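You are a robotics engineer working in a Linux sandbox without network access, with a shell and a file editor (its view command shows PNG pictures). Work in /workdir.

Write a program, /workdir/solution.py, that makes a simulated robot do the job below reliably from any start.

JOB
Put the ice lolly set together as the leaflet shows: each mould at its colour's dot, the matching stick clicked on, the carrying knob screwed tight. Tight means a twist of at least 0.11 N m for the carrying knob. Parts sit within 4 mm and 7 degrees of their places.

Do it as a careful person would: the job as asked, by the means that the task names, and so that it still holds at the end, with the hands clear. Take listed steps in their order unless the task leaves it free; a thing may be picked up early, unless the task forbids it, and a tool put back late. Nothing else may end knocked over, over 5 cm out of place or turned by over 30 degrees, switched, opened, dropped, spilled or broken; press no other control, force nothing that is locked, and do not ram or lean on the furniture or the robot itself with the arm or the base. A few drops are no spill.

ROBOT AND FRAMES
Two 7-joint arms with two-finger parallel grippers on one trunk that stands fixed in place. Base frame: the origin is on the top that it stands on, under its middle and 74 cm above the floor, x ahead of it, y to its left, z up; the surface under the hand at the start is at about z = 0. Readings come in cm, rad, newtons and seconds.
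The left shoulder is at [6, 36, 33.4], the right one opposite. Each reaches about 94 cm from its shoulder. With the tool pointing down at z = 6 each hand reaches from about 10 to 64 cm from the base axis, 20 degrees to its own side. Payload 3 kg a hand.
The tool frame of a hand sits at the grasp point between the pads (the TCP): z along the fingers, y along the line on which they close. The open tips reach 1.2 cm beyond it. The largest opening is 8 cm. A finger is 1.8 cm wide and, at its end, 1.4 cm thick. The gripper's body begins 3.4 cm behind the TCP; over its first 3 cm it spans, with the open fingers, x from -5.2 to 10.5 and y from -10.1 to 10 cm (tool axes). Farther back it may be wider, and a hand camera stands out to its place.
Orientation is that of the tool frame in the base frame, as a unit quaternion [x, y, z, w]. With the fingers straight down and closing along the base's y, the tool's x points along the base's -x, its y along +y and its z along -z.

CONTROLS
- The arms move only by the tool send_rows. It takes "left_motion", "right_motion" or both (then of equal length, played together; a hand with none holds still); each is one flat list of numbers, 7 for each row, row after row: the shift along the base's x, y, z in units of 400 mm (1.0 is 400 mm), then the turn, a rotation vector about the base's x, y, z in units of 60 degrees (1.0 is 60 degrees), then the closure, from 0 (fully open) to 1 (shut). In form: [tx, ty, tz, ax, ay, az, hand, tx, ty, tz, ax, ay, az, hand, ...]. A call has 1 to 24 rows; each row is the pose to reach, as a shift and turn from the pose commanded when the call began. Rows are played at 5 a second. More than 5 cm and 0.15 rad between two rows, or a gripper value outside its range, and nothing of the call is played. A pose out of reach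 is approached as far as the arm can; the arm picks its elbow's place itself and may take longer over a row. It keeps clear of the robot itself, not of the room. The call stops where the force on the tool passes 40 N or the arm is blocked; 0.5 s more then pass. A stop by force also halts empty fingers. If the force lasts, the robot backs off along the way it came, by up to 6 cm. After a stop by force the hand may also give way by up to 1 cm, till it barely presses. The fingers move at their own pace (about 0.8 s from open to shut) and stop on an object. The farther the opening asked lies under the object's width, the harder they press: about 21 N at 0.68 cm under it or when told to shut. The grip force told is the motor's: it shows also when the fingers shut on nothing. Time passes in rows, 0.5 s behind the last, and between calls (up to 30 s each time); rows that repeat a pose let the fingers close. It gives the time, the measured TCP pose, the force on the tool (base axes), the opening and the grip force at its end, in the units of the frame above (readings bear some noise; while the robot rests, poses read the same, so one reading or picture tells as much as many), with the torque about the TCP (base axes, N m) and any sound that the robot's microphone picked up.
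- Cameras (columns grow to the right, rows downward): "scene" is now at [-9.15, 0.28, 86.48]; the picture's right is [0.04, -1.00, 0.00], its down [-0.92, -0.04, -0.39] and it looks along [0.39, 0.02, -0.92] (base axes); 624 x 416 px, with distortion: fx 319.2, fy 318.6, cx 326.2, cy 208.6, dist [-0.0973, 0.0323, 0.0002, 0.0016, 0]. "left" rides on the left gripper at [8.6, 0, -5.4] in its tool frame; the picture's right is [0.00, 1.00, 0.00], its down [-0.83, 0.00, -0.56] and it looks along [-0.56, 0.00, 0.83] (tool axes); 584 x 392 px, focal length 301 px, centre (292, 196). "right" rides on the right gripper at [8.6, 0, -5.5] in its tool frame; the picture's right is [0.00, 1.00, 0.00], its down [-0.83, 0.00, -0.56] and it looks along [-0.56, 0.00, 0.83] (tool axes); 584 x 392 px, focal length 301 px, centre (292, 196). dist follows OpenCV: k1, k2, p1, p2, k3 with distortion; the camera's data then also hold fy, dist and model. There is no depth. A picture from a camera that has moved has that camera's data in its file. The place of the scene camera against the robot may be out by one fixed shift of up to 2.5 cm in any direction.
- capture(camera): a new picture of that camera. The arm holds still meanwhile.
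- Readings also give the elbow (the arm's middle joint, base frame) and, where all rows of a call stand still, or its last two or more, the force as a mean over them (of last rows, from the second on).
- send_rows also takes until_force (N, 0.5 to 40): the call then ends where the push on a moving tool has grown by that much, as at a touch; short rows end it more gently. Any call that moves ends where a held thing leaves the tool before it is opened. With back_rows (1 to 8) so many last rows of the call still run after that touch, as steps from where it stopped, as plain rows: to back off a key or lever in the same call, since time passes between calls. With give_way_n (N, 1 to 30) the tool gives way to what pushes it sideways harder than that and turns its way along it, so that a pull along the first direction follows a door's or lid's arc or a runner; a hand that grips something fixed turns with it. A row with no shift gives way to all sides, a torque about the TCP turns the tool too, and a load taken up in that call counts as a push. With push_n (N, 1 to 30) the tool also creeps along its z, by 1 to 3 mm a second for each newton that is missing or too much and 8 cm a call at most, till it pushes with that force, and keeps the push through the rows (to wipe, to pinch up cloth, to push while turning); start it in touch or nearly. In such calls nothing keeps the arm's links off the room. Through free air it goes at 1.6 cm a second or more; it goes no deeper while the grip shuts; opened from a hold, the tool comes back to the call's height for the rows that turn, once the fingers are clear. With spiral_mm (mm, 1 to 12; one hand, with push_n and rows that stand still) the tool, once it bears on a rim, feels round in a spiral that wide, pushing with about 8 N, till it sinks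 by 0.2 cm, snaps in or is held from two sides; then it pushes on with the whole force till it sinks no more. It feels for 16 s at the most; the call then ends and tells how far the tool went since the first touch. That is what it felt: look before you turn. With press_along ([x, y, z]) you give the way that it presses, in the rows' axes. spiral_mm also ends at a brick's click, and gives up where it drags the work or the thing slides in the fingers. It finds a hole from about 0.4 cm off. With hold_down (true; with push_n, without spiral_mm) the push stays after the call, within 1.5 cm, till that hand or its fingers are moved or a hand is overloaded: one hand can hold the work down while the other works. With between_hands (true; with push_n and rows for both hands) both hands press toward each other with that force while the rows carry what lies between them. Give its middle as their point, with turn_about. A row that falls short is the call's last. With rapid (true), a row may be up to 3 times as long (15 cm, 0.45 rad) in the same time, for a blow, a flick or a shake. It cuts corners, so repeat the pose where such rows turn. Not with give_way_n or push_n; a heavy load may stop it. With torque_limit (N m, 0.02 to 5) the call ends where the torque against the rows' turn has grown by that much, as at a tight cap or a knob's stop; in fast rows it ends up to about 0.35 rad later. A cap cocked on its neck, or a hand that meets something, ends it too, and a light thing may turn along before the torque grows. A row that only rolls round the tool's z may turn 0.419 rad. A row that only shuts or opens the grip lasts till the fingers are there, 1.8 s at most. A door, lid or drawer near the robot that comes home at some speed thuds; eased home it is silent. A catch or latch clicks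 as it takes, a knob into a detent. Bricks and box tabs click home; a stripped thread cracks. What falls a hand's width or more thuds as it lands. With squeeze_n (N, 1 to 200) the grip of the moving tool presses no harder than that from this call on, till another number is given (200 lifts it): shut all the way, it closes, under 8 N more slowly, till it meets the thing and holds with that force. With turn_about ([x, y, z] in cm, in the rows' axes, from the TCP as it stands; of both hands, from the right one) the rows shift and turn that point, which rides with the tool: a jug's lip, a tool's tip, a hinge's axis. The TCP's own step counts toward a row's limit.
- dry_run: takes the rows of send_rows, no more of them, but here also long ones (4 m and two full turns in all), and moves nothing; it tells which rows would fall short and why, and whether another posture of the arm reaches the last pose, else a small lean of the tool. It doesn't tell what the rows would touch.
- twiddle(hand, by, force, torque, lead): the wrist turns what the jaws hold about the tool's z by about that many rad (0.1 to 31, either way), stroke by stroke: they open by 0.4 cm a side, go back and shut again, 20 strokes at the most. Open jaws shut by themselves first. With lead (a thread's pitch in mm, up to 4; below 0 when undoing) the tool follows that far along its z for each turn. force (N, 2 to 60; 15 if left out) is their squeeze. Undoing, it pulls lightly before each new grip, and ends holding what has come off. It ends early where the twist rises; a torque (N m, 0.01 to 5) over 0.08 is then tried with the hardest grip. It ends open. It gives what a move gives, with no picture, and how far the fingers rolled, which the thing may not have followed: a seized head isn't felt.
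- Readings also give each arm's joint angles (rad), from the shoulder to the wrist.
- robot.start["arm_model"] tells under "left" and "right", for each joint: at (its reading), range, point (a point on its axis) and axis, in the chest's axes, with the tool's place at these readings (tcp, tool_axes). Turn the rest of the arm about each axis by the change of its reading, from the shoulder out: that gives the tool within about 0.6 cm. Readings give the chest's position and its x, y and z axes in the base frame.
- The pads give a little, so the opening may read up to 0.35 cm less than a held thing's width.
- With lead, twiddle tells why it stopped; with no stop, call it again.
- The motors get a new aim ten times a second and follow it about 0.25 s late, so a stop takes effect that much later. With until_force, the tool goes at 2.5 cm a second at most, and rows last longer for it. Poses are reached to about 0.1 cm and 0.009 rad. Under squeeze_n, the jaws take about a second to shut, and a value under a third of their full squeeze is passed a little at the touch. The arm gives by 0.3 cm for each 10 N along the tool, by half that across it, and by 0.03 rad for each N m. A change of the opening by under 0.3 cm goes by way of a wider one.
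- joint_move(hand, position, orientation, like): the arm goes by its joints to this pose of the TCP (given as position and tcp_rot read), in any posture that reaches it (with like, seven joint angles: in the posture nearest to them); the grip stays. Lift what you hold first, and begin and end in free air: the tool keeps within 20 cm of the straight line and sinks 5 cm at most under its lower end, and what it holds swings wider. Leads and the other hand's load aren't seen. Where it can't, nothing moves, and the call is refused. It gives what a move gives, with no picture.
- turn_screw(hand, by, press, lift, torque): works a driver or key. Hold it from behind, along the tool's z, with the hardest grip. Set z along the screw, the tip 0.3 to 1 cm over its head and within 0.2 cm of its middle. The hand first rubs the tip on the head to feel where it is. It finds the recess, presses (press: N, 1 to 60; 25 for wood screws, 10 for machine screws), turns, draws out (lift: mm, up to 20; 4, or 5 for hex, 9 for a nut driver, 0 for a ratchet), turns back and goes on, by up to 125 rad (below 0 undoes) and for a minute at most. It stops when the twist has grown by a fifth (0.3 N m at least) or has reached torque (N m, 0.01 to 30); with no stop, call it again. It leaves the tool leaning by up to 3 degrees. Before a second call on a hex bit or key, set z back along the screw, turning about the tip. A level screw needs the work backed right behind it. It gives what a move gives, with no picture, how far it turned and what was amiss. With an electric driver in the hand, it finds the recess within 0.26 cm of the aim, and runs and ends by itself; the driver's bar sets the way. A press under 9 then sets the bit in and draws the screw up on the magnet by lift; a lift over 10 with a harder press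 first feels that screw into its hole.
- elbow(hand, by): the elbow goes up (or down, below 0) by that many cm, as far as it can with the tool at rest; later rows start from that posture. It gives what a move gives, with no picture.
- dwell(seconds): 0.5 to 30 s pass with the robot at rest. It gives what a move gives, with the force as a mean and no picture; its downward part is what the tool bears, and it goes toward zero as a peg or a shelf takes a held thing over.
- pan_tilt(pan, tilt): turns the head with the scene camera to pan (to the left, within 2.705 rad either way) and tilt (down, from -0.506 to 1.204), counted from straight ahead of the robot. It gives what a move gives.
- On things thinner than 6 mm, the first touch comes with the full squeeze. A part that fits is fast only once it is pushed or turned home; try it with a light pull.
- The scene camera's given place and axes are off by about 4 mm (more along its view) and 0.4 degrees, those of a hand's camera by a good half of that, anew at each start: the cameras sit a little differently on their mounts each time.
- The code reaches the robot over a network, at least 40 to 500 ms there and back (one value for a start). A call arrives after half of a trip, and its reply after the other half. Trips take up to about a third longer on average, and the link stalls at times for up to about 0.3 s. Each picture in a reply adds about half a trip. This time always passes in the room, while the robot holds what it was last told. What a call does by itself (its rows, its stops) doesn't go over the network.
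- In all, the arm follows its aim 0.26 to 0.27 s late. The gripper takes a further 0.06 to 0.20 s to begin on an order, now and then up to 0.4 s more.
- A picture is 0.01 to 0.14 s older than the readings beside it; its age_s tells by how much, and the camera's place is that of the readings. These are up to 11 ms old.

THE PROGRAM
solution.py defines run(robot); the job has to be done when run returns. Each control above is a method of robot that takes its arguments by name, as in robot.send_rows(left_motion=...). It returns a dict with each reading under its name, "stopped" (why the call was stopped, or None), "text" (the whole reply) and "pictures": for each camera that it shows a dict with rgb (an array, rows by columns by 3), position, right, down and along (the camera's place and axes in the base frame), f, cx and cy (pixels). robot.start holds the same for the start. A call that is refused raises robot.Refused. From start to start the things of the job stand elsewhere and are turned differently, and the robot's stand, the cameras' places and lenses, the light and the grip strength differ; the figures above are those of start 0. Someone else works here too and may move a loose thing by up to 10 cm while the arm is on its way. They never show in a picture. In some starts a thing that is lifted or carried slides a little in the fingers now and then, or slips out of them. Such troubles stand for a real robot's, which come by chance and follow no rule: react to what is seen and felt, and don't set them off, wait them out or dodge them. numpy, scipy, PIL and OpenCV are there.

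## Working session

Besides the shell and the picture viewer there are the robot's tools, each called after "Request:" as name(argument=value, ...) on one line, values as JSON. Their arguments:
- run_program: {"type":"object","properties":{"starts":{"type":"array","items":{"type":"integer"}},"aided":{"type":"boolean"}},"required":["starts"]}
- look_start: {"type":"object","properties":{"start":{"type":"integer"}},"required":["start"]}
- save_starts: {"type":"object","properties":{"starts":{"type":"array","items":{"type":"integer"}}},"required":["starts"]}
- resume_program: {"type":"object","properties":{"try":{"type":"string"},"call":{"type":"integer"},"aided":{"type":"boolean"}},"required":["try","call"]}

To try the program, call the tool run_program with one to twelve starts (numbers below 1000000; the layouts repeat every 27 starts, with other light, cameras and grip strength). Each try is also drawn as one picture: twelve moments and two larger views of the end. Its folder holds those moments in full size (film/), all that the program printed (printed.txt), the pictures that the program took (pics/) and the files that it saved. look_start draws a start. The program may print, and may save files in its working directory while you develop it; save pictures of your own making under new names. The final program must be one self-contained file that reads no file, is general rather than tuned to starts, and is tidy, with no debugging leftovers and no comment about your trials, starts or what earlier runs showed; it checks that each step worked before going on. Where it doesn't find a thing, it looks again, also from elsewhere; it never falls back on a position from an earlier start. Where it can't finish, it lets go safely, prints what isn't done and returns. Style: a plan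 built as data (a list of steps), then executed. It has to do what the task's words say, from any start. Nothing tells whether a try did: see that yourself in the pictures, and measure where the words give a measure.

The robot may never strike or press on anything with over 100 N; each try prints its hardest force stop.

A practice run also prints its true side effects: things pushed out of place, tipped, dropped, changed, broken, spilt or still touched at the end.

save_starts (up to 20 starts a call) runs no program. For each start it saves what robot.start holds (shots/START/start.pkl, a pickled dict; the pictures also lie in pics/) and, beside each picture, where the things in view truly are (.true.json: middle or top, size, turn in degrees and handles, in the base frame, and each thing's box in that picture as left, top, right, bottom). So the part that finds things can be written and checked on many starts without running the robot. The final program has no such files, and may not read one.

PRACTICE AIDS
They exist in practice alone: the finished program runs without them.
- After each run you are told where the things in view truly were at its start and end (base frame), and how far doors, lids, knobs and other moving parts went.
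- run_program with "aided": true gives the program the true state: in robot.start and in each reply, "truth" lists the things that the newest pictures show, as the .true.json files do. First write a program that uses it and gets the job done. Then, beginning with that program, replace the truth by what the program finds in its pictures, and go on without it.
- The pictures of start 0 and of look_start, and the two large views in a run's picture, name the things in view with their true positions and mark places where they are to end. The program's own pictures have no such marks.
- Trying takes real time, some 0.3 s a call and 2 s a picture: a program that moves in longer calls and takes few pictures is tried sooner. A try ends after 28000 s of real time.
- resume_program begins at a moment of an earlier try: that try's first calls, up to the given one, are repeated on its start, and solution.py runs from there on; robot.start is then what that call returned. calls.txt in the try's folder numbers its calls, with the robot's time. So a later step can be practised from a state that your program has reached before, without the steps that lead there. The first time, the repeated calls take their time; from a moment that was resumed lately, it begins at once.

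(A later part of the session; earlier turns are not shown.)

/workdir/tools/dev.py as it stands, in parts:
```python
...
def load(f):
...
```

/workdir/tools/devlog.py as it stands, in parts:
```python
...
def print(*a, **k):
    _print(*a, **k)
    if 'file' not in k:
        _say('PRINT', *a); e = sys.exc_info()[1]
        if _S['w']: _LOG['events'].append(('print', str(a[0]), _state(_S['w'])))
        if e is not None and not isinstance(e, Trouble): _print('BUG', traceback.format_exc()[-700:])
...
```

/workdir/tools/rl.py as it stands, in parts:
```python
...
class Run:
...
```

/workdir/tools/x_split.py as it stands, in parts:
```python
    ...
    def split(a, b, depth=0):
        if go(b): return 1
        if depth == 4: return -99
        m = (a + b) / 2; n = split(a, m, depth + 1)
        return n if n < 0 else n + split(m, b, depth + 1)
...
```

Request:
run_program(starts=[1000,1001,1002,1003,1004,1005,1006,1007,1008,1009], aided=false)

```text
start 1000: the program ran to its end; ended at 1104 s after 544 calls; force stops 0; side effects: none; picture: runs/032_start1000/film.png
truly, at the start (base frame, cm): lolly rack middle [18.6, 1.8, 3.2], turned 45.0 degrees; red lolly mould middle [34.8, 29.6, 4.5], turned -89.0 degrees; orange lolly mould middle [42.2, 37.5, 4.5], turned -89.0 degrees; yellow lolly mould middle [35.0, 21.8, 4.5], turned -89.0 degrees; green lolly mould middle [42.5, 22.0, 4.5], turned -89.0 degrees; blue lolly mould middle [34.7, 37.4, 4.5], turned -89.0 degrees; purple lolly mould middle [42.3, 29.8, 4.5], turned -89.0 degrees; red lolly stick middle [53.6, -31.6, 3.0], turned 31.0 degrees; yellow lolly stick middle [63.6, -29.5, 3.0], turned 174.0 degrees; green lolly stick middle [30.5, -18.7, 5.9], turned -90.0 degrees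; blue lolly stick middle [38.5, -18.7, 5.9], turned -90.0 degrees; purple lolly stick middle [30.5, -26.5, 5.9], turned -90.0 degrees; carrying knob middle [20.5, 25.3, 5.2], turned 97.0 degrees; mould block middle [34.8, 29.6, 1.1], turned -89.0 degrees; lolly leaflet middle [60.8, 0.3, 13.3], turned -89.0 degrees; green t-shirt middle [61.2, 41.7, 3.2]
truly, at the end (base frame, cm): lolly rack middle [18.8, 1.6, 3.2], turned 44.0 degrees; red lolly mould middle [34.8, 29.6, 4.5], turned -89.0 degrees; orange lolly mould middle [16.6, 4.1, 4.5], turned -136.0 degrees; yellow lolly mould middle [21.7, 9.0, 4.5], turned 44.0 degrees; green lolly mould middle [16.0, -5.9, 4.5], turned 44.0 degrees; blue lolly mould middle [21.2, -0.7, 4.5], turned 44.0 degrees; purple lolly mould middle [26.4, 4.1, 4.5], turned -136.0 degrees; red lolly stick middle [53.6, -31.6, 3.0], turned 31.0 degrees; orange lolly stick middle [16.6, 4.1, 7.6], turned -136.0 degrees; yellow lolly stick middle [21.8, 9.1, 7.6], turned -136.0 degrees; green lolly stick middle [16.1, -5.8, 7.7], turned -136.0 degrees; blue lolly stick middle [21.2, -0.7, 7.6], turned -137.0 degrees; purple lolly stick middle [26.4, 4.2, 7.6], turned -136.0 degrees; carrying knob middle [18.8, 1.6, 10.3], turned 169.0 degrees
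truly, parts that move: second window sash turns from 0 (shut) to 80 (open) degrees: 0 at the start, 0 to 0 on the way, 0 at the end
Trying to set the red mould at its dot: there is no grip that an arm can reach.
Trying to set the red mould at its dot: there is no grip that an arm can reach.
Trying to set the red mould at its dot: there is no grip that an arm can reach.
Trying to set the red mould at its dot: there is no grip that an arm can reach.
Trying to set the red mould at its dot: there is no grip that an arm can reach.
Trying to set the red mould at its dot: there is no grip that an arm can reach.
Trying to set the red mould at its dot: there is no grip that an arm can reach.
Trying to set the red mould at its dot: there is no grip that an arm can reach.
Trying to set the red mould at its dot: there is no grip that an arm can reach.
Trying to set the red mould at its dot: there is no grip that an arm can reach.
Trying to set the red mould at its dot: there is no grip that an arm can reach.
Trying to set the red mould at its dot: there is no grip that an arm can reach.
Trying to click the yellow stick on: it is not in the fingers as it should be.
Trying to set the red mould at its dot: there is no grip that an arm can reach.
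Trying to set the red mould at its dot: there is no grip that an arm can reach.
Trying to set the red mould at its dot: there is no grip that an arm can reach.
Trying to set the red mould at its dot: there is no grip that an arm can reach.
Trying to set the red mould at its dot: there is no grip that an arm can reach.
Trying to set the red mould at its dot: there is no grip that an arm can reach.
Trying to set the red mould at its dot: there is no grip that an arm can reach.
Trying to set the red mould at its dot: there is no grip that an arm can reach.
Trying to set the red mould at its dot: there is no grip that an arm can reach.
Trying to set the red mould at its dot: there is no grip that an arm can reach.
Trying to set the red mould at its dot: there is no grip that an arm can reach.
Trying to set the red mould at its dot: there is no grip that an arm can reach.
Not done: set the red mould at its dot; click the red stick on.

start 1001: the program ran to its end; ended at 1061 s after 534 calls; force stops 0; side effects: none; picture: runs/032_start1001/film.png
truly, at the start (base frame, cm): lolly rack middle [20.4, 8.0, 3.2], turned 13.0 degrees; red lolly mould middle [29.5, 33.5, 4.5], turned -90.0 degrees; orange lolly mould middle [37.0, 41.3, 4.5], turned -90.0 degrees; yellow lolly mould middle [29.5, 25.7, 4.5], turned -90.0 degrees; green lolly mould middle [37.2, 18.5, 4.0], turned 49.0 degrees; blue lolly mould middle [29.5, 41.3, 4.5], turned -90.0 degrees; purple lolly mould middle [37.0, 33.5, 4.5], turned -90.0 degrees; red lolly stick middle [33.7, -30.2, 5.9], turned -93.0 degrees; orange lolly stick middle [26.9, -35.6, 5.7], turned -3.0 degrees; yellow lolly stick middle [34.1, -22.4, 5.9], turned -93.0 degrees; green lolly stick middle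 [26.5, -14.2, 5.9], turned -93.0 degrees; blue lolly stick middle [34.5, -14.6, 5.9], turned -93.0 degrees; purple lolly stick middle [10.9, -21.8, 1.9], turned 165.0 degrees; carrying knob middle [21.4, 31.7, 3.4], turned -137.0 degrees; lolly leaflet middle [53.4, -0.8, 13.3], turned -89.0 degrees; green t-shirt middle [56.2, 46.7, 3.2]
truly, at the end (base frame, cm): lolly rack middle [20.5, 8.5, 3.2], turned 12.0 degrees; red lolly mould middle [12.7, 10.5, 4.5], turned 12.0 degrees; orange lolly mould middle [19.9, 11.9, 4.5], turned 12.0 degrees; yellow lolly mould middle [26.9, 13.4, 4.5], turned 12.0 degrees; green lolly mould middle [14.2, 3.8, 4.5], turned -168.0 degrees; blue lolly mould middle [21.1, 5.2, 4.5], turned 12.0 degrees; purple lolly mould middle [28.2, 6.7, 4.5], turned -168.0 degrees; red lolly stick middle [12.7, 10.5, 7.6], turned 12.0 degrees; orange lolly stick middle [19.9, 11.9, 7.7], turned -168.0 degrees; yellow lolly stick middle [26.9, 13.4, 7.6], turned -168.0 degrees; green lolly stick middle [14.2, 3.8, 7.6], turned -168.0 degrees; blue lolly stick middle [21.1, 5.2, 7.6], turned -168.0 degrees; purple lolly stick middle [28.2, 6.7, 7.6], turned -168.0 degrees; carrying knob middle [20.5, 8.5, 10.3], turned 148.0 degrees; second window sash middle [80.4, 18.3, 75.0], turned to 0.0 degrees (shut 0.0, open 80.0)
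truly, parts that move: second window sash turns from 0 (shut) to 80 (open) degrees: 0 at the start, 0 to 0 on the way, 0 at the end
Trying to start the carrying knob on its stud: the fingers did not get all the way in.
Trying to start the carrying knob on its stud: the fingers did not get all the way in.
Trying to start the carrying knob on its stud: the left arm was stopped on its way.
Trying to start the carrying knob on its stud: the left arm was stopped on its way.
The lolly set is put together.

start 1002: the program ran to its end; ended at 1112 s after 530 calls; force stops 0; side effects: none; picture: runs/032_start1002/film.png
truly, at the start (base frame, cm): lolly rack middle [32.6, 0.4, 3.2], turned -177.0 degrees; red lolly mould middle [34.5, 28.5, 4.5], turned -90.0 degrees; orange lolly mould middle [42.0, 36.3, 4.5], turned -90.0 degrees; yellow lolly mould middle [34.5, 20.7, 4.5], turned -90.0 degrees; green lolly mould middle [43.8, 12.6, 4.0], turned -138.0 degrees; blue lolly mould middle [34.5, 36.3, 4.5], turned -90.0 degrees; purple lolly mould middle [42.0, 28.5, 4.5], turned -90.0 degrees; red lolly stick middle [38.6, -42.1, 1.9], turned -35.0 degrees; orange lolly stick middle [21.0, -24.9, 1.9], turned 72.0 degrees; yellow lolly stick middle [36.0, -23.4, 5.9], turned -84.0 degrees; green lolly stick middle [20.4, -20.2, 1.9], turned 84.0 degrees; blue lolly stick middle [35.2, -15.7, 5.9], turned -84.0 degrees; purple lolly stick middle [28.0, -24.3, 5.9], turned -84.0 degrees; carrying knob middle [20.9, 19.9, 5.2], turned -60.0 degrees; lolly leaflet middle [61.0, 5.7, 13.3], turned -89.0 degrees; orange t-shirt middle [61.8, -40.3, 3.6]
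truly, at the end (base frame, cm): lolly rack middle [32.5, -0.1, 3.2], turned -175.0 degrees; red lolly mould middle [40.0, -2.9, 4.5], turned 5.0 degrees; orange lolly mould middle [32.7, -3.4, 4.5], turned 5.0 degrees; yellow lolly mould middle [25.6, -4.2, 4.5], turned -175.0 degrees; green lolly mould middle [39.4, 3.9, 4.5], turned -175.0 degrees; blue lolly mould middle [32.2, 3.2, 4.5], turned -175.0 degrees; purple lolly mould middle [25.0, 2.6, 4.5], turned -175.0 degrees; red lolly stick middle [40.0, -2.9, 7.7], turned -175.0 degrees; orange lolly stick middle [32.6, -3.4, 7.6], turned -175.0 degrees; yellow lolly stick middle [25.7, -4.1, 7.7], turned 5.0 degrees; green lolly stick middle [39.5, 3.9, 7.6], turned 5.0 degrees; blue lolly stick middle [32.2, 3.2, 7.6], turned 5.0 degrees; purple lolly stick middle [25.0, 2.6, 7.6], turned 5.0 degrees; carrying knob middle [32.5, -0.1, 10.3], turned 144.0 degrees
truly, parts that move: second window sash turns from 0 (shut) to 80 (open) degrees: 0 at the start, 0 to 0 on the way, 0 at the end
The lolly set is put together.

start 1003: the program ran to its end; ended at 879 s after 443 calls; force stops 0; side effects: none; picture: runs/032_start1003/film.png
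truly, at the start (base frame, cm): lolly rack middle [28.1, 6.5, 3.2], turned -103.0 degrees; red lolly mould middle [34.5, 33.5, 4.5], turned -90.0 degrees; orange lolly mould middle [42.0, 41.3, 4.5], turned -90.0 degrees; yellow lolly mould middle [34.5, 25.7, 4.5], turned -90.0 degrees; green lolly mould middle [42.0, 25.7, 4.5], turned -90.0 degrees; blue lolly mould middle [51.4, 39.6, 4.0], turned 161.0 degrees; purple lolly mould middle [42.0, 33.5, 4.5], turned -90.0 degrees; red lolly stick middle [38.2, -32.3, 5.9], turned -88.0 degrees; orange lolly stick middle [30.2, -32.6, 5.9], turned -88.0 degrees; yellow lolly stick middle [37.9, -24.5, 5.9], turned -88.0 degrees; green lolly stick middle [17.9, -10.1, 1.9], turned 77.0 degrees; blue lolly stick middle [41.5, -0.3, 3.0], turned 158.0 degrees; purple lolly stick middle [30.0, -24.8, 5.9], turned -88.0 degrees; carrying knob middle [20.6, 36.4, 5.2], turned 4.0 degrees; drying stand middle [34.0, -24.6, 3.4], turned -88.0 degrees; orange t-shirt middle [61.8, -35.3, 3.6]
truly, at the end (base frame, cm): lolly rack middle [28.2, 6.7, 3.2], turned -101.0 degrees; red lolly mould middle [33.0, 13.1, 4.5], turned -101.0 degrees; orange lolly mould middle [31.6, 6.1, 4.5], turned 79.0 degrees; yellow lolly mould middle [30.3, -1.1, 4.5], turned 79.0 degrees; green lolly mould middle [26.3, 14.3, 4.5], turned 79.0 degrees; blue lolly mould middle [25.0, 7.3, 4.5], turned 79.0 degrees; purple lolly mould middle [23.6, 0.2, 4.5], turned -101.0 degrees; red lolly stick middle [33.0, 13.1, 7.6], turned -101.0 degrees; orange lolly stick middle [31.6, 6.0, 7.6], turned 79.0 degrees; yellow lolly stick middle [30.3, -1.0, 7.6], turned -101.0 degrees; green lolly stick middle [26.3, 14.4, 7.6], turned 79.0 degrees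; blue lolly stick middle [25.0, 7.4, 7.6], turned 80.0 degrees; purple lolly stick middle [23.6, 0.1, 7.6], turned -101.0 degrees; carrying knob middle [28.2, 6.7, 10.3], turned 103.0 degrees
truly, parts that move: second window sash turns from 0 (shut) to 80 (open) degrees: 0 at the start, 0 to 0 on the way, 0 at the end; second window handle turns from 0 (shut) to 90 (open) degrees: 0 at the start, 0 to 0 on the way, 0 at the end
The lolly set is put together.

start 1004: the program ran to its end; ended at 1096 s after 508 calls; force stops 0; side effects: none; picture: runs/032_start1004/film.png
truly, at the start (base frame, cm): lolly rack middle [30.3, 0.4, 3.2], turned -70.0 degrees; red lolly mould middle [34.4, 27.7, 4.5], turned -86.0 degrees; orange lolly mould middle [41.3, 36.0, 4.5], turned -86.0 degrees; yellow lolly mould middle [34.9, 19.9, 4.5], turned -86.0 degrees; green lolly mould middle [42.4, 20.4, 4.5], turned -86.0 degrees; blue lolly mould middle [33.8, 35.5, 4.5], turned -86.0 degrees; purple lolly mould middle [41.9, 28.2, 4.5], turned -86.0 degrees; red lolly stick middle [43.6, -40.7, 3.0], turned 32.0 degrees; yellow lolly stick middle [44.3, -35.4, 1.9], turned -61.0 degrees; green lolly stick middle [31.0, -20.0, 5.9], turned -105.0 degrees; blue lolly stick middle [38.7, -22.0, 5.9], turned -105.0 degrees; purple lolly stick middle [29.0, -27.6, 5.9], turned -105.0 degrees; carrying knob middle [21.8, 20.8, 5.2], turned -99.0 degrees; lolly leaflet middle [61.3, -5.4, 13.3], turned -91.0 degrees; drying stand middle [32.9, -28.6, 3.4], turned -105.0 degrees; orange t-shirt middle [61.8, -40.3, 3.6]
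truly, at the end (base frame, cm): lolly rack middle [30.0, 0.6, 3.2], turned -70.0 degrees; red lolly mould middle [30.8, 8.4, 4.5], turned -70.0 degrees; orange lolly mould middle [33.2, 1.7, 4.5], turned 110.0 degrees; yellow lolly mould middle [35.7, -5.0, 4.5], turned -70.0 degrees; green lolly mould middle [24.4, 6.1, 4.5], turned -70.0 degrees; blue lolly mould middle [26.9, -0.7, 4.5], turned -70.0 degrees; purple lolly mould middle [29.3, -7.4, 4.5], turned -70.0 degrees; red lolly stick middle [30.8, 8.3, 7.6], turned 110.0 degrees; orange lolly stick middle [33.2, 1.6, 7.6], turned -70.0 degrees; yellow lolly stick middle [35.7, -5.1, 7.6], turned -70.0 degrees; green lolly stick middle [24.5, 6.0, 7.6], turned 110.0 degrees; blue lolly stick middle [26.9, -0.7, 7.6], turned -70.0 degrees; purple lolly stick middle [29.4, -7.5, 7.6], turned 110.0 degrees; carrying knob middle [30.0, 0.6, 10.3], turned -172.0 degrees
truly, parts that move: second window sash turns from 0 (shut) to 80 (open) degrees: 0 at the start, 0 to 0 on the way, 0 at the end
Trying to click the yellow stick on: it is not in the fingers as it should be.
The lolly set is put together.

start 1005: the program ran to its end; ended at 1050 s after 477 calls; force stops 0; side effects: none; picture: runs/032_start1005/film.png
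truly, at the start (base frame, cm): lolly rack middle [28.4, -10.2, 3.2], turned 170.0 degrees; red lolly mould middle [34.5, 18.5, 4.5], turned -90.0 degrees; orange lolly mould middle [47.6, 38.5, 4.0], turned -128.0 degrees; yellow lolly mould middle [34.5, 10.7, 4.5], turned -90.0 degrees; green lolly mould middle [42.0, 10.7, 4.5], turned -90.0 degrees; blue lolly mould middle [33.9, 32.3, 4.0], turned -162.0 degrees; purple lolly mould middle [42.0, 18.5, 4.5], turned -90.0 degrees; red lolly stick middle [45.5, -41.3, 1.3], turned -86.0 degrees; orange lolly stick middle [28.0, -44.5, 5.9], turned -94.0 degrees; yellow lolly stick middle [43.1, -39.6, 2.6], turned -44.0 degrees; green lolly stick middle [29.1, -29.0, 5.9], turned -94.0 degrees; blue lolly stick middle [37.1, -29.6, 5.9], turned -94.0 degrees; purple lolly stick middle [28.6, -36.8, 5.9], turned -94.0 degrees; carrying knob middle [19.0, 23.4, 5.2], turned 56.0 degrees; lolly leaflet middle [58.5, -7.3, 13.3], turned -91.0 degrees; drying stand middle [32.6, -37.1, 3.4], turned -94.0 degrees
truly, at the end (base frame, cm): lolly rack middle [28.2, -10.3, 3.2], turned 170.0 degrees; red lolly mould middle [34.8, -14.9, 4.5], turned 170.0 degrees; orange lolly mould middle [27.7, -13.7, 4.5], turned 170.0 degrees; yellow lolly mould middle [20.6, -12.4, 4.5], turned -10.0 degrees; green lolly mould middle [35.8, -8.2, 4.5], turned -10.0 degrees; blue lolly mould middle [28.9, -7.0, 4.5], turned 170.0 degrees; purple lolly mould middle [21.7, -5.8, 4.5], turned -10.0 degrees; red lolly stick middle [34.8, -14.9, 7.6], turned -10.0 degrees; orange lolly stick middle [27.7, -13.7, 7.7], turned 171.0 degrees; yellow lolly stick middle [20.7, -12.5, 7.6], turned 171.0 degrees; green lolly stick middle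 [35.9, -8.2, 7.6], turned -10.0 degrees; blue lolly stick middle [29.0, -7.0, 7.7], turned 171.0 degrees; purple lolly stick middle [21.6, -5.7, 7.6], turned 170.0 degrees; carrying knob middle [28.2, -10.3, 10.3], turned 130.0 degrees
truly, parts that move: second window sash turns from 0 (shut) to 80 (open) degrees: 0 at the start, 0 to 0 on the way, 0 at the end
Trying to click the yellow stick on: the yellow stick is not where it was.
The lolly set is put together.

start 1006: the program ran to its end; ended at 1016 s after 519 calls; force stops 0; side effects: none; picture: runs/032_start1006/film.png
truly, at the start (base frame, cm): lolly rack middle [28.5, 6.1, 3.2], turned -10.0 degrees; red lolly mould middle [34.5, 33.5, 4.5], turned -90.0 degrees; orange lolly mould middle [53.1, 38.2, 4.0], turned 111.0 degrees; yellow lolly mould middle [34.5, 25.7, 4.5], turned -90.0 degrees; green lolly mould middle [42.0, 25.7, 4.5], turned -90.0 degrees; blue lolly mould middle [34.5, 41.3, 4.5], turned -90.0 degrees; purple lolly mould middle [42.0, 33.5, 4.5], turned -90.0 degrees; red lolly stick middle [53.1, -20.4, 1.9], turned -130.0 degrees; orange lolly stick middle [21.9, -27.9, 3.0], turned 134.0 degrees; yellow lolly stick middle [42.1, -19.1, 5.9], turned -83.0 degrees; green lolly stick middle [33.2, -12.3, 5.9], turned -83.0 degrees; blue lolly stick middle [41.1, -11.4, 5.9], turned -83.0 degrees; purple lolly stick middle [34.1, -20.1, 5.9], turned -83.0 degrees; carrying knob middle [19.0, 38.8, 5.2], turned 153.0 degrees; lolly leaflet middle [60.4, 9.0, 13.3], turned -92.0 degrees; orange t-shirt middle [61.8, -35.3, 3.6]
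truly, at the end (base frame, cm): lolly rack middle [28.6, 6.4, 3.2], turned -11.0 degrees; red lolly mould middle [22.3, 11.1, 4.5], turned -11.0 degrees; orange lolly mould middle [29.4, 9.7, 4.5], turned -11.0 degrees; yellow lolly mould middle [36.4, 8.4, 4.5], turned -11.0 degrees; green lolly mould middle [20.9, 4.5, 4.5], turned 169.0 degrees; blue lolly mould middle [28.0, 3.0, 4.5], turned -11.0 degrees; purple lolly mould middle [35.1, 1.6, 4.5], turned 169.0 degrees; red lolly stick middle [22.3, 11.1, 7.6], turned 169.0 degrees; orange lolly stick middle [29.3, 9.7, 7.6], turned 168.0 degrees; yellow lolly stick middle [36.4, 8.4, 7.6], turned -12.0 degrees; green lolly stick middle [20.9, 4.5, 7.6], turned 169.0 degrees; blue lolly stick middle [28.0, 3.1, 7.6], turned -11.0 degrees; purple lolly stick middle [35.1, 1.6, 7.7], turned -12.0 degrees; carrying knob middle [28.6, 6.4, 10.3], turned 96.0 degrees
truly, parts that move: second window sash turns from 0 (shut) to 80 (open) degrees: 0 at the start, 0 to 0 on the way, 0 at the end
Trying to click the orange stick on: it is not in the fingers as it should be.
Trying to start the carrying knob on its stud: the knob is not where it was.
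The lolly set is put together.

start 1007: the program ran to its end; ended at 1226 s after 591 calls; force stops 1, the hardest at 40 N; side effects: none; picture: runs/032_start1007/film.png
truly, at the start (base frame, cm): lolly rack middle [30.2, -4.4, 3.2], turned -86.0 degrees; red lolly mould middle [34.5, 23.5, 4.5], turned -90.0 degrees; orange lolly mould middle [33.4, 43.5, 4.0], turned 26.0 degrees; yellow lolly mould middle [34.5, 15.7, 4.5], turned -90.0 degrees; green lolly mould middle [42.0, 15.7, 4.5], turned -90.0 degrees; blue lolly mould middle [34.5, 31.3, 4.5], turned -90.0 degrees; purple lolly mould middle [42.0, 23.5, 4.5], turned -90.0 degrees; red lolly stick middle [26.3, -60.7, 3.0], turned -129.0 degrees; orange lolly stick middle [23.0, -46.7, 1.9], turned -24.0 degrees; yellow lolly stick middle [38.5, -31.5, 5.9], turned -90.0 degrees; green lolly stick middle [30.5, -23.7, 5.9], turned -90.0 degrees; blue lolly stick middle [42.9, -12.9, 1.9], turned -63.0 degrees; purple lolly stick middle [30.5, -31.5, 5.9], turned -90.0 degrees; carrying knob middle [19.7, 28.9, 5.2], turned -100.0 degrees; orange t-shirt middle [61.8, -45.3, 3.6]; drying stand middle [34.5, -31.5, 3.4], turned -90.0 degrees
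truly, at the end (base frame, cm): lolly rack middle [30.4, -4.4, 3.2], turned -87.0 degrees; red lolly mould middle [33.4, 2.9, 4.5], turned -87.0 degrees; orange lolly mould middle [33.8, -4.1, 4.5], turned -87.0 degrees; yellow lolly mould middle [34.3, -11.5, 4.5], turned -87.0 degrees; green lolly mould middle [26.6, 2.5, 4.5], turned -87.0 degrees; blue lolly mould middle [27.1, -4.7, 4.5], turned -87.0 degrees; purple lolly mould middle [27.5, -11.7, 4.5], turned -87.0 degrees; red lolly stick middle [33.4, 2.8, 7.7], turned 93.0 degrees; orange lolly stick middle [33.8, -4.2, 7.7], turned -87.0 degrees; yellow lolly stick middle [34.3, -11.4, 7.6], turned -86.0 degrees; green lolly stick middle [26.6, 2.4, 7.6], turned 93.0 degrees; blue lolly stick middle [27.1, -4.8, 7.6], turned -86.0 degrees; purple lolly stick middle [27.5, -11.7, 7.6], turned -87.0 degrees; carrying knob middle [30.4, -4.4, 10.3], turned -38.0 degrees
truly, parts that move: second window sash turns from 0 (shut) to 80 (open) degrees: 0 at the start, 0 to 0 on the way, 0 at the end
Trying to click the orange stick on: it did not come away.
Trying to click the orange stick on: the orange stick is not where it was.
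The lolly set is put together.

start 1008: the program ran to its end; ended at 1056 s after 506 calls; force stops 0; side effects: none; picture: runs/032_start1008/film.png
truly, at the start (base frame, cm): lolly rack middle [22.7, 2.0, 3.2], turned -70.0 degrees; red lolly mould middle [31.5, 30.3, 4.5], turned -99.0 degrees; orange lolly mould middle [40.1, 36.8, 4.5], turned -99.0 degrees; yellow lolly mould middle [30.4, 22.5, 4.5], turned -99.0 degrees; green lolly mould middle [37.9, 6.6, 4.0], turned -42.0 degrees; blue lolly mould middle [32.7, 38.0, 4.5], turned -99.0 degrees; purple lolly mould middle [38.9, 29.1, 4.5], turned -99.0 degrees; red lolly stick middle [39.8, -52.4, 1.9], turned -80.0 degrees; orange lolly stick middle [33.5, -56.1, 1.9], turned 15.0 degrees; yellow lolly stick middle [38.5, -26.5, 5.9], turned -90.0 degrees; green lolly stick middle [7.9, -24.1, 3.0], turned 8.0 degrees; blue lolly stick middle [38.5, -18.7, 5.9], turned -90.0 degrees; purple lolly stick middle [30.5, -26.5, 5.9], turned -90.0 degrees; carrying knob middle [19.5, 37.1, 5.2], turned 173.0 degrees; lolly leaflet middle [60.0, -5.4, 13.3], turned -96.0 degrees; orange t-shirt middle [61.8, -40.3, 3.6]
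truly, at the end (base frame, cm): lolly rack middle [22.7, 2.5, 3.2], turned -70.0 degrees; red lolly mould middle [23.4, 10.4, 4.5], turned 110.0 degrees; orange lolly mould middle [25.9, 3.6, 4.5], turned 110.0 degrees; yellow lolly mould middle [28.3, -3.0, 4.5], turned -70.0 degrees; green lolly mould middle [17.0, 8.2, 4.5], turned 110.0 degrees; blue lolly mould middle [19.5, 1.3, 4.5], turned 110.0 degrees; purple lolly mould middle [22.0, -5.4, 4.5], turned 110.0 degrees; red lolly stick middle [23.5, 10.3, 7.6], turned -71.0 degrees; orange lolly stick middle [25.9, 3.5, 7.6], turned -70.0 degrees; yellow lolly stick middle [28.4, -3.1, 7.7], turned 111.0 degrees; green lolly stick middle [17.0, 8.2, 7.6], turned -70.0 degrees; blue lolly stick middle [19.6, 1.2, 7.6], turned 111.0 degrees; purple lolly stick middle [21.9, -5.3, 7.7], turned 110.0 degrees; carrying knob middle [22.7, 2.5, 10.3], turned 129.0 degrees
truly, parts that move: second window sash turns from 0 (shut) to 80 (open) degrees: 0 at the start, 0 to 0 on the way, 0 at the end
The lolly set is put together.

start 1009: the program ran to its end; ended at 1132 s after 465 calls; force stops 1, the hardest at 40 N; side effects: none; picture: runs/032_start1009/film.png
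truly, at the start (base frame, cm): lolly rack middle [22.3, -0.7, 3.2], turned 70.0 degrees; red lolly mould middle [34.5, 28.5, 4.5], turned -90.0 degrees; orange lolly mould middle [42.0, 36.3, 4.5], turned -90.0 degrees; yellow lolly mould middle [34.5, 20.7, 4.5], turned -90.0 degrees; green lolly mould middle [42.0, 20.7, 4.5], turned -90.0 degrees; blue lolly mould middle [34.5, 36.3, 4.5], turned -90.0 degrees; purple lolly mould middle [42.0, 28.5, 4.5], turned -90.0 degrees; red lolly stick middle [41.6, -35.8, 5.9], turned -70.0 degrees; orange lolly stick middle [34.0, -38.4, 5.9], turned -70.0 degrees; yellow lolly stick middle [46.2, -22.7, 3.0], turned -149.0 degrees; green lolly stick middle [28.8, -23.7, 5.9], turned -70.0 degrees; blue lolly stick middle [27.8, -13.3, 3.0], turned -137.0 degrees; purple lolly stick middle [31.4, -31.1, 5.9], turned -70.0 degrees; carrying knob middle [20.4, 22.1, 5.2], turned 14.0 degrees; lolly leaflet middle [59.3, -0.2, 13.3], turned -89.0 degrees; orange t-shirt middle [61.8, -40.3, 3.6]
truly, at the end (base frame, cm): lolly rack middle [22.5, -0.6, 3.2], turned 70.0 degrees; red lolly mould middle [16.8, -6.3, 4.5], turned -110.0 degrees; orange lolly mould middle [19.3, 0.6, 4.5], turned -110.0 degrees; yellow lolly mould middle [21.7, 7.3, 4.5], turned -110.0 degrees; green lolly mould middle [23.2, -8.5, 4.5], turned -110.0 degrees; blue lolly mould middle [25.7, -1.8, 4.5], turned -110.0 degrees; purple lolly mould middle [28.1, 5.0, 4.5], turned -110.0 degrees; red lolly stick middle [16.7, -6.3, 7.7], turned 70.0 degrees; orange lolly stick middle [19.3, 0.5, 7.6], turned -110.0 degrees; yellow lolly stick middle [21.7, 7.4, 7.6], turned 70.0 degrees; green lolly stick middle [23.2, -8.6, 7.6], turned -110.0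 degrees; blue lolly stick middle [25.6, -1.9, 7.6], turned 70.0 degrees; purple lolly stick middle [28.0, 4.9, 7.6], turned -110.0 degrees; carrying knob middle [22.5, -0.6, 10.3], turned 71.0 degrees
truly, parts that move: second window sash turns from 0 (shut) to 80 (open) degrees: 0 at the start, 0 to 0 on the way, 0 at the end
The lolly set is put together.
```

View /workdir/runs/032_start1000/film.png

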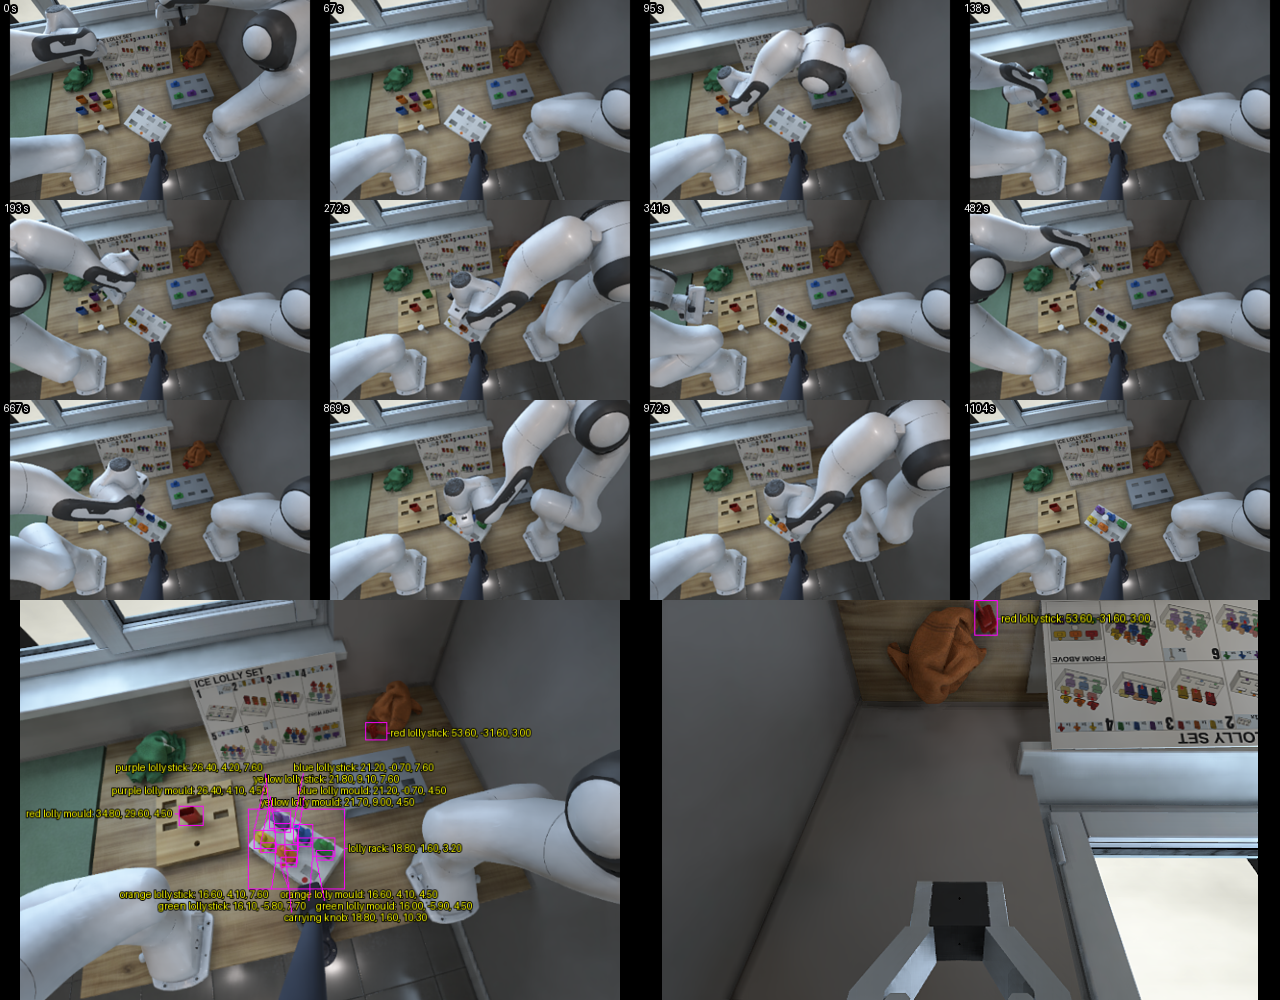

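```bash
cd /workdir && cp solution.py solution_032.py && ls runs/032_start1000 && ls runs/032_start1000/pics | head -40 && head -40 runs/032_start1000/calls.txt | cut -c1-260; cat tools/rl.py tools/pv.py
```

```text
calls.txt
film
film.png
pics
printed.txt
solution.py
000_left.json
000_left.png
000_right.json
000_right.png
000_scene.json
000_scene.png
010_left.json
010_left.png
012_left.json
012_left.png
014_left.json
014_left.png
017_left.json
017_left.png
022_right.json
022_right.png
024_right.json
024_right.png
027_right.json
027_right.png
030_right.json
030_right.png
034_left.json
034_left.png
037_left.json
037_left.png
041_right.json
041_right.png
043_right.json
043_right.png
047_right.json
047_right.png
056_right.json
056_right.png
058_right.json
058_right.png
068_right.json
068_right.png
074_left.json
074_left.png
1 1.5 s send_rows
2 3.1 s joint_move
3 4.2 s send_rows
4 5.5 s send_rows
5 7.8 s joint_move
6 10.5 s joint_move
7 12.0 s joint_move
8 12.2 s capture
9 14.0 s joint_move
10 14.2 s capture
11 16.4 s joint_move
12 16.5 s capture
13 18.4 s joint_move
14 18.6 s capture
15 21.8 s joint_move
16 25.1 s joint_move
17 27.1 s joint_move
18 27.2 s capture
19 29.5 s joint_move
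20 29.6 s capture
21 32.7 s joint_move
22 32.9 s capture
23 34.6 s joint_move
24 36.3 s joint_move
25 36.4 s capture
26 67.3 s joint_move
27 69.9 s joint_move
28 70.1 s capture
29 72.8 s joint_move
30 72.9 s capture
31 75.8 s joint_move
32 78.1 s joint_move
33 78.3 s capture
34 80.7 s joint_move
35 80.9 s capture
36 88.4 s send_rows
37 90.5 s joint_move
38 90.7 s capture
39 91.9 s send_rows
40 94.7 s send_rows
"""Replay loader for runs made with devlog."""
from dev import *
class Link:
    def __init__(s,d): s.start=d
class Run:
    def __init__(s,name):
        s.dir=f'/workdir/runs/{name}' if not name.startswith('/') else name
        s.start=int(re.search(r'start(\d+)',name).group(1)); s.L=pickle.load(open(s.dir+'/log.pkl','rb'))
        s.d=s.L.get('start') or pickle.load(open(f'/workdir/shots/{s.start%27}/start.pkl','rb')); s.pics=s.L['pics']; s.events=s.L['events']
    def worker(s,st):
        w=Worker(Link(s.d)); sc=w.scene
        sc.rack.pose,sc.stand.pose,sc.leaflet.pose=st['rack'],st['stand'],st['leaf']; sc.heaps=Boxes(*st['heaps']); sc.block.pose=st.get('block'); sc.back,sc.right,sc.left=st['table']
        if st['leaf'] is not None: sc.unseen=Boxes(); sc.outdated=False
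        for n,p in sc.parts.items(): p.pose,p.match,p.is_set=st['parts'][n]
        for h in w.robot.hands:
            x=st['hands'][h.name]; h.q,h.tool,h.opening,h.held,h.release=x['q'],x['tool'],x['opening'],x['held'],x['release']; h.aim=h.tool
            h.load=sc.parts[x['load']] if x['load'] else None; h.lens.offset,h.lens.gains=x['off'],x['gains']
        return w
    def view(s,k,w=None,of_load=True):
        """worker at picture k (or the lenses of w), hand, view, truth"""
        P=s.pics[k]; w2=s.worker(P['state']); h=w2.robot.hands[P['cam']=='right']
        p=dict(P['pic']); p['rgb']=cv2.imdecode(p['rgb'],1)
        ld=next((x.load for x in w2.robot.hands if x.load),None) if of_load else None
        v=View(p,h.tool,(w or w2).robot.hands[P['cam']=='right'].lens,joined(x.outline(ld) for x in w2.robot.hands)); v.k=k
        return w2,h,v,P['truth']
def tname(n): return 'carrying knob' if n=='knob' else 'lolly rack' if n=='rack' else n.replace(' ',' lolly ')
def show_edges(v,edges,T,sc=3,centre=None,size=(500,900)):
    im=cv2.resize(v.rgb[...,::-1].astype(np.uint8),None,fx=sc,fy=sc,interpolation=cv2.INTER_CUBIC)
    for e in edges:
        if e.view is not v: continue
        for (u,x),wt in zip((e.pixels+.5)*sc,e.weights):
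            if wt>0.05: cv2.circle(im,(int(u),int(x)),1+int(wt>0.5),(0,0,255),-1)
        for u,x in (v.project(apply(T,e.points))[0]+.5)*sc: cv2.circle(im,(int(u),int(x)),1,(255,0,0),-1)
    u,x=((v.project(np.asarray(T[:3,3] if centre is None else centre))[0])*sc).clip(-1e4,1e4)
    return cv2.warpAffine(im,np.float32([[1,0,size[0]/2-u],[0,1,size[1]/2-x]]),size)
"""pv.py RUN out.png k[:part] ... : pictures with the believed outline of a part."""
from rl import *
R=Run(sys.argv[1]); ims=[]
for a in sys.argv[2:]:
    k,_,n=a.partition(':'); n=n.replace('_',' ')
    k=int(k) if k[0]!='c' else max(i for i,P in enumerate(R.pics) if P['n']<=int(k[1:]))
    w,h,v,t=R.view(k); items=[]
    if n:
        p=w.scene.parts[n]; hd=w.robot.holder(p); items=[(p.shape,hd.tool@hd.held if hd else p.pose,(255,0,255))]
    im=draw(v,items,sc=1); cv2.putText(im,f'{k} c{R.pics[k]["n"]} {h.name}',(5,15),0,.5,(0,255,255)); ims.append(im)
tile(ims,min(3,len(ims)) if len(ims)!=4 else 2,'view/pv.png')
```

Request:
save_starts(starts=[1000,1001])

```text
shots/1000: start.pkl, pics/000_scene.true.json, pics/000_right.true.json, pics/000_left.true.json
shots/1001: start.pkl, pics/000_scene.true.json, pics/000_right.true.json, pics/000_left.true.json
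```

```bash
cd /workdir && ls runs | grep -E "start1$|start1000|start(28|541|568|595)$"; cat tools/dev.py | head -40; cat tools/cases.py; grep -h "red mould" runs/025_start1/dev.txt | head -12 | cut -c1-250
```

```text
008_start1
023_start1
025_start1
032_start1000
import sys; sys.path[:0]=['/workdir','/workdir/tools']
from core import *
import pickle,glob,time,re
def truth(L): return {t['name']:t for l in L for t in (l.get('truth') or [])}
def tp(t,z=None): return flat_pose(t['centre'][0],t['centre'][1],np.radians(t['yaw']),t['centre'][2] if z is None else z)
def load(f):
    L=pickle.load(open(f,'rb')); s=int(re.search(r'start(\d+)',f).group(1))
    d=pickle.load(open(f'/workdir/shots/{s%27}/start.pkl','rb')); hands=[Hand(h,d) for h in HANDS]
    lens={h:Lens() for h in HANDS}; V=[]
    for l in L:
        if l['cam']=='scene': continue
        for h in hands: h.q=l['q'][h.name]; h.tool=l['tool'][h.name]; h.opening=l['opening'][h.name]
        v=View(l['pic'],l['tool'][l['cam']],lens[l['cam']],joined(h.outline() for h in hands)); v.tag=l['tag']; v.cam=l['cam']; v.log=l; V.append(v)
    return V,lens,truth(L),d,hands
def draw(view,items,sc=2,centre=None,size=None):
    """items: (shape,T,bgr)"""
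    im=cv2.resize(view.rgb[...,::-1].astype(np.uint8),None,fx=sc,fy=sc,interpolation=cv2.INTER_CUBIC)
    for shape,T,col in items:
        if T is None: continue
        p,n=silhouette(view,shape,T)
        for u,v in (view.project(apply(T,p))[0]+.5)*sc:
            if abs(u)<1e4 and abs(v)<1e4: cv2.circle(im,(int(u),int(v)),1,col,-1)
    if centre is not None:
        u,v=((view.project(np.asarray(centre))[0])*sc).clip(-1e4,1e4); im=cv2.warpAffine(im,np.float32([[1,0,size/2-u],[0,1,size/2-v]]),(size,size))
    return im
def tile(ims,cols,out):
    ims=list(ims)
    while len(ims)%cols: ims.append(ims[0]*0)
    cv2.imwrite(out,np.vstack([np.hstack(ims[k:k+cols]) for k in range(0,len(ims),cols)]))
FILES=sorted(glob.glob('/workdir/runs/008_*/log.pkl'),key=lambda f:int(re.search(r'start(\d+)',f).group(1)))
"""States in which a lying part is to be picked, with the earlier parts taken away."""
from rl import *
import testplan
ORDER=[f'{c} {k}' for k in ('mould','stick') for c in ('yellow','orange','red','purple','blue','green')]+['knob']
def layout(s):
    """a worker with the first survey of that layout"""
    f=f'/workdir/runs/008_start{s}/log.pkl'
    if glob.glob(f[:-7]+'found.pkl'):
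        _,sc,R,P=testplan.setup(f); w=Worker(R.link); w.scene=sc; w.robot=R; w.planner=P; w.eyes=Eyes(R); sc.outdated=False
        return w
    for name in sorted(glob.glob(f'/workdir/runs/02[1-9]_start*/log.pkl'),reverse=True):
        if int(re.search(r'start(\d+)',name).group(1))%27==s:
            r=Run(name[:-8]); w=r.worker([e for e in r.events if e[0]=='survey'][0][2]); done=set()
            for e in r.events:
                if e[0]=='pick' and e[1] not in done: done.add(e[1]); w.scene.parts[e[1]].pose=e[2]['parts'][e[1]][0]
            for h in w.robot.hands: h.q=RESTING.copy(); h.tool=h.aim=h.arm.tool(h.q)
            return w
def upto(w,name):
    for n in ORDER[:ORDER.index(name)]:
        p=w.scene.parts[n]; p.pose=w.scene.rack.pose@p.seat; p.is_set=True
    return w.scene.parts[name]
def topview(w,centre,extra=(),R=30,px=520):
    im=np.full((px,px,3),235,np.uint8); k=px/(2*R)
    P=lambda p:np.int32(np.stack([px/2-(p[...,1]-centre[1])*k,px/2-(p[...,0]-centre[0])*k],-1))
    def boxes(B,col,fill=False):
        for c in B.corners():
            h=cv2.convexHull(P(c))
            (cv2.fillConvexPoly(im,h,col) if fill else cv2.polylines(im,[h],True,col,1))
    sc=w.scene; boxes(sc.furniture()[1:],(90,90,90)); boxes(sc.feet,(0,0,0)); boxes(sc.heaps,(200,0,200)); boxes(w.robot.hands[0].arm.guarded,(180,180,255))
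    C=dict(red=(0,0,220),orange=(0,130,255),yellow=(0,210,230),green=(0,170,0),blue=(230,80,0),purple=(170,0,130),white=(255,255,255))
    for p in sc.parts.values():
        if p.pose is not None: boxes(p.solids(),C[p.colour],True)
    for B,col in extra: boxes(B,col)
    return im
[75 170s] pick red mould cost 4.3 right z4.0 w2.5 p30 s0.5 k0 q[ 0.44  0.75  0.66  1.94 -0.58  0.17 -3.31] out[0.   0.   0.25] (0.9s)
[78 174s] refit red mould 1.0 moved [-0.04 -0.01 -0.01  0.   -0.    0.01] ERR [0.04 0.01 0.03] tilt 0/0 yaw 1 (0.1s)
[78 174s] confirm red mould ERR [0.04 0.01 0.03] tilt 0/0 yaw 1 (0.1s)
[85 186s] inspect red mould 0.94 held [-1.98 -0.02  3.51] z[ 0.53  0.01 -0.85] ERR [ 0.   -0.17  0.12] tilt 2/0 yaw 0 (0.4s)
[89 196s] inspect red mould 0.89 held [-1.95  0.03  3.66] z[ 0.5   0.   -0.86] ERR [ 0.    0.02 -0.01] tilt 2/2 yaw -0 (0.2s)
[96 211s] sits_right red mould True off [0. 0. 0.] ERR [ 0.09  0.12 -0.  ] tilt 0/0 yaw -0 (0.1s)
[569 1180s] sits_right red mould True off [-0.06  0.04  0.  ] ERR [-0.05 -0.05  0.  ] tilt 0/0 yaw -1 (0.0s)
```

```bash
cd /workdir && cat > /tmp/t.py <<'EOF'
from rl import *
import json
for s in (1,1000):
    d=pickle.load(open(f'shots/{s}/start.pkl','rb')); print(s,d['head pan, tilt'],d['chest position'],d['pictures']['scene']['position'])
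R=Run('025_start1'); st=[e for e in R.events if e[0]=='survey'][0][2]; print(st['rack'][:3,3],np.degrees(np.arctan2(*st['rack'][1::-1,0])), R.d['head pan, tilt'])
import glob
for f in sorted(glob.glob('shots/*/start.pkl'),key=lambda f:int(f.split('/')[1])):
    d=pickle.load(open(f,'rb')); print(f.split('/')[1],d['head pan, tilt'],end='; ')
EOF
./py /tmp/t.py; cat shots/1000/pics/000_scene.true.json | head -c 600
```

```text
1 [-0.07, 1.075] [-0.01, -0.01, 33.41] [-8.29 -0.54 87.17]
1000 [-0.223, 1.11] [0.01, 0.01, 33.4] [-8.77 -1.64 86.9 ]
[ 1.85888240e+01  1.79572517e+00 -5.84207315e-05] 44.806124710160425 [-0.07, 1.075]
0 [0.042, 1.169]; 1 [-0.07, 1.075]; 2 [0.141, 1.187]; 3 [-0.017, 1.129]; 4 [0.033, 1.086]; 5 [-0.398, 1.026]; 6 [-0.099, 1.117]; 7 [-0.045, 1.103]; 8 [-0.225, 1.131]; 9 [-0.164, 1.168]; 10 [0.037, 1.138]; 11 [-0.087, 1.134]; 12 [-0.073, 1.134]; 13 [0.005, 1.15]; 14 [-0.192, 1.115]; 15 [-0.035, 1.122]; 16 [-0.281, 1.114]; 17 [-0.312, 1.136]; 18 [-0.061, 1.136]; 19 [-0.117, 1.157]; 20 [0.058, 1.152]; 21 [-0.037, 1.126]; 22 [-0.124, 1.131]; 23 [-0.093, 1.117]; 24 [0.126, 1.077]; 25 [-0.175, 1.079]; 26 [-0.187, 1.1]; 1000 [-0.223, 1.11]; 1001 [-0.021, 1.196]; {"time_s": 0.0, "things": [{"name": "lolly rack", "centre": [18.6, 1.8, 3.2], "size": [22.6, 13.6, 6.3], "yaw": 45.0, "tilt": 0, "foot_top_z": [0.0, 6.3], "box": [236, 218, 337, 301]}, {"name": "red lolly mould", "centre": [34.8, 29.6, 4.5], "size": [4.6, 2.6, 8.0], "yaw": -89.0, "tilt": 0, "foot_top_z": [0.5, 8.5], "box": [165, 214, 190, 234]}, {"name": "orange lolly mould", "centre": [42.2, 37.5, 4.5], "size": [4.6, 2.6, 8.0], "yaw": -89.0, "tilt": 0, "foot_top_z": [0.5, 8.5], "box": [137, 197, 163, 217]}, {"name": "yellow lolly mould", "centre": [35.0, 21.8, 4.5], "size": [4.6, 2.6, 8.0], "
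```

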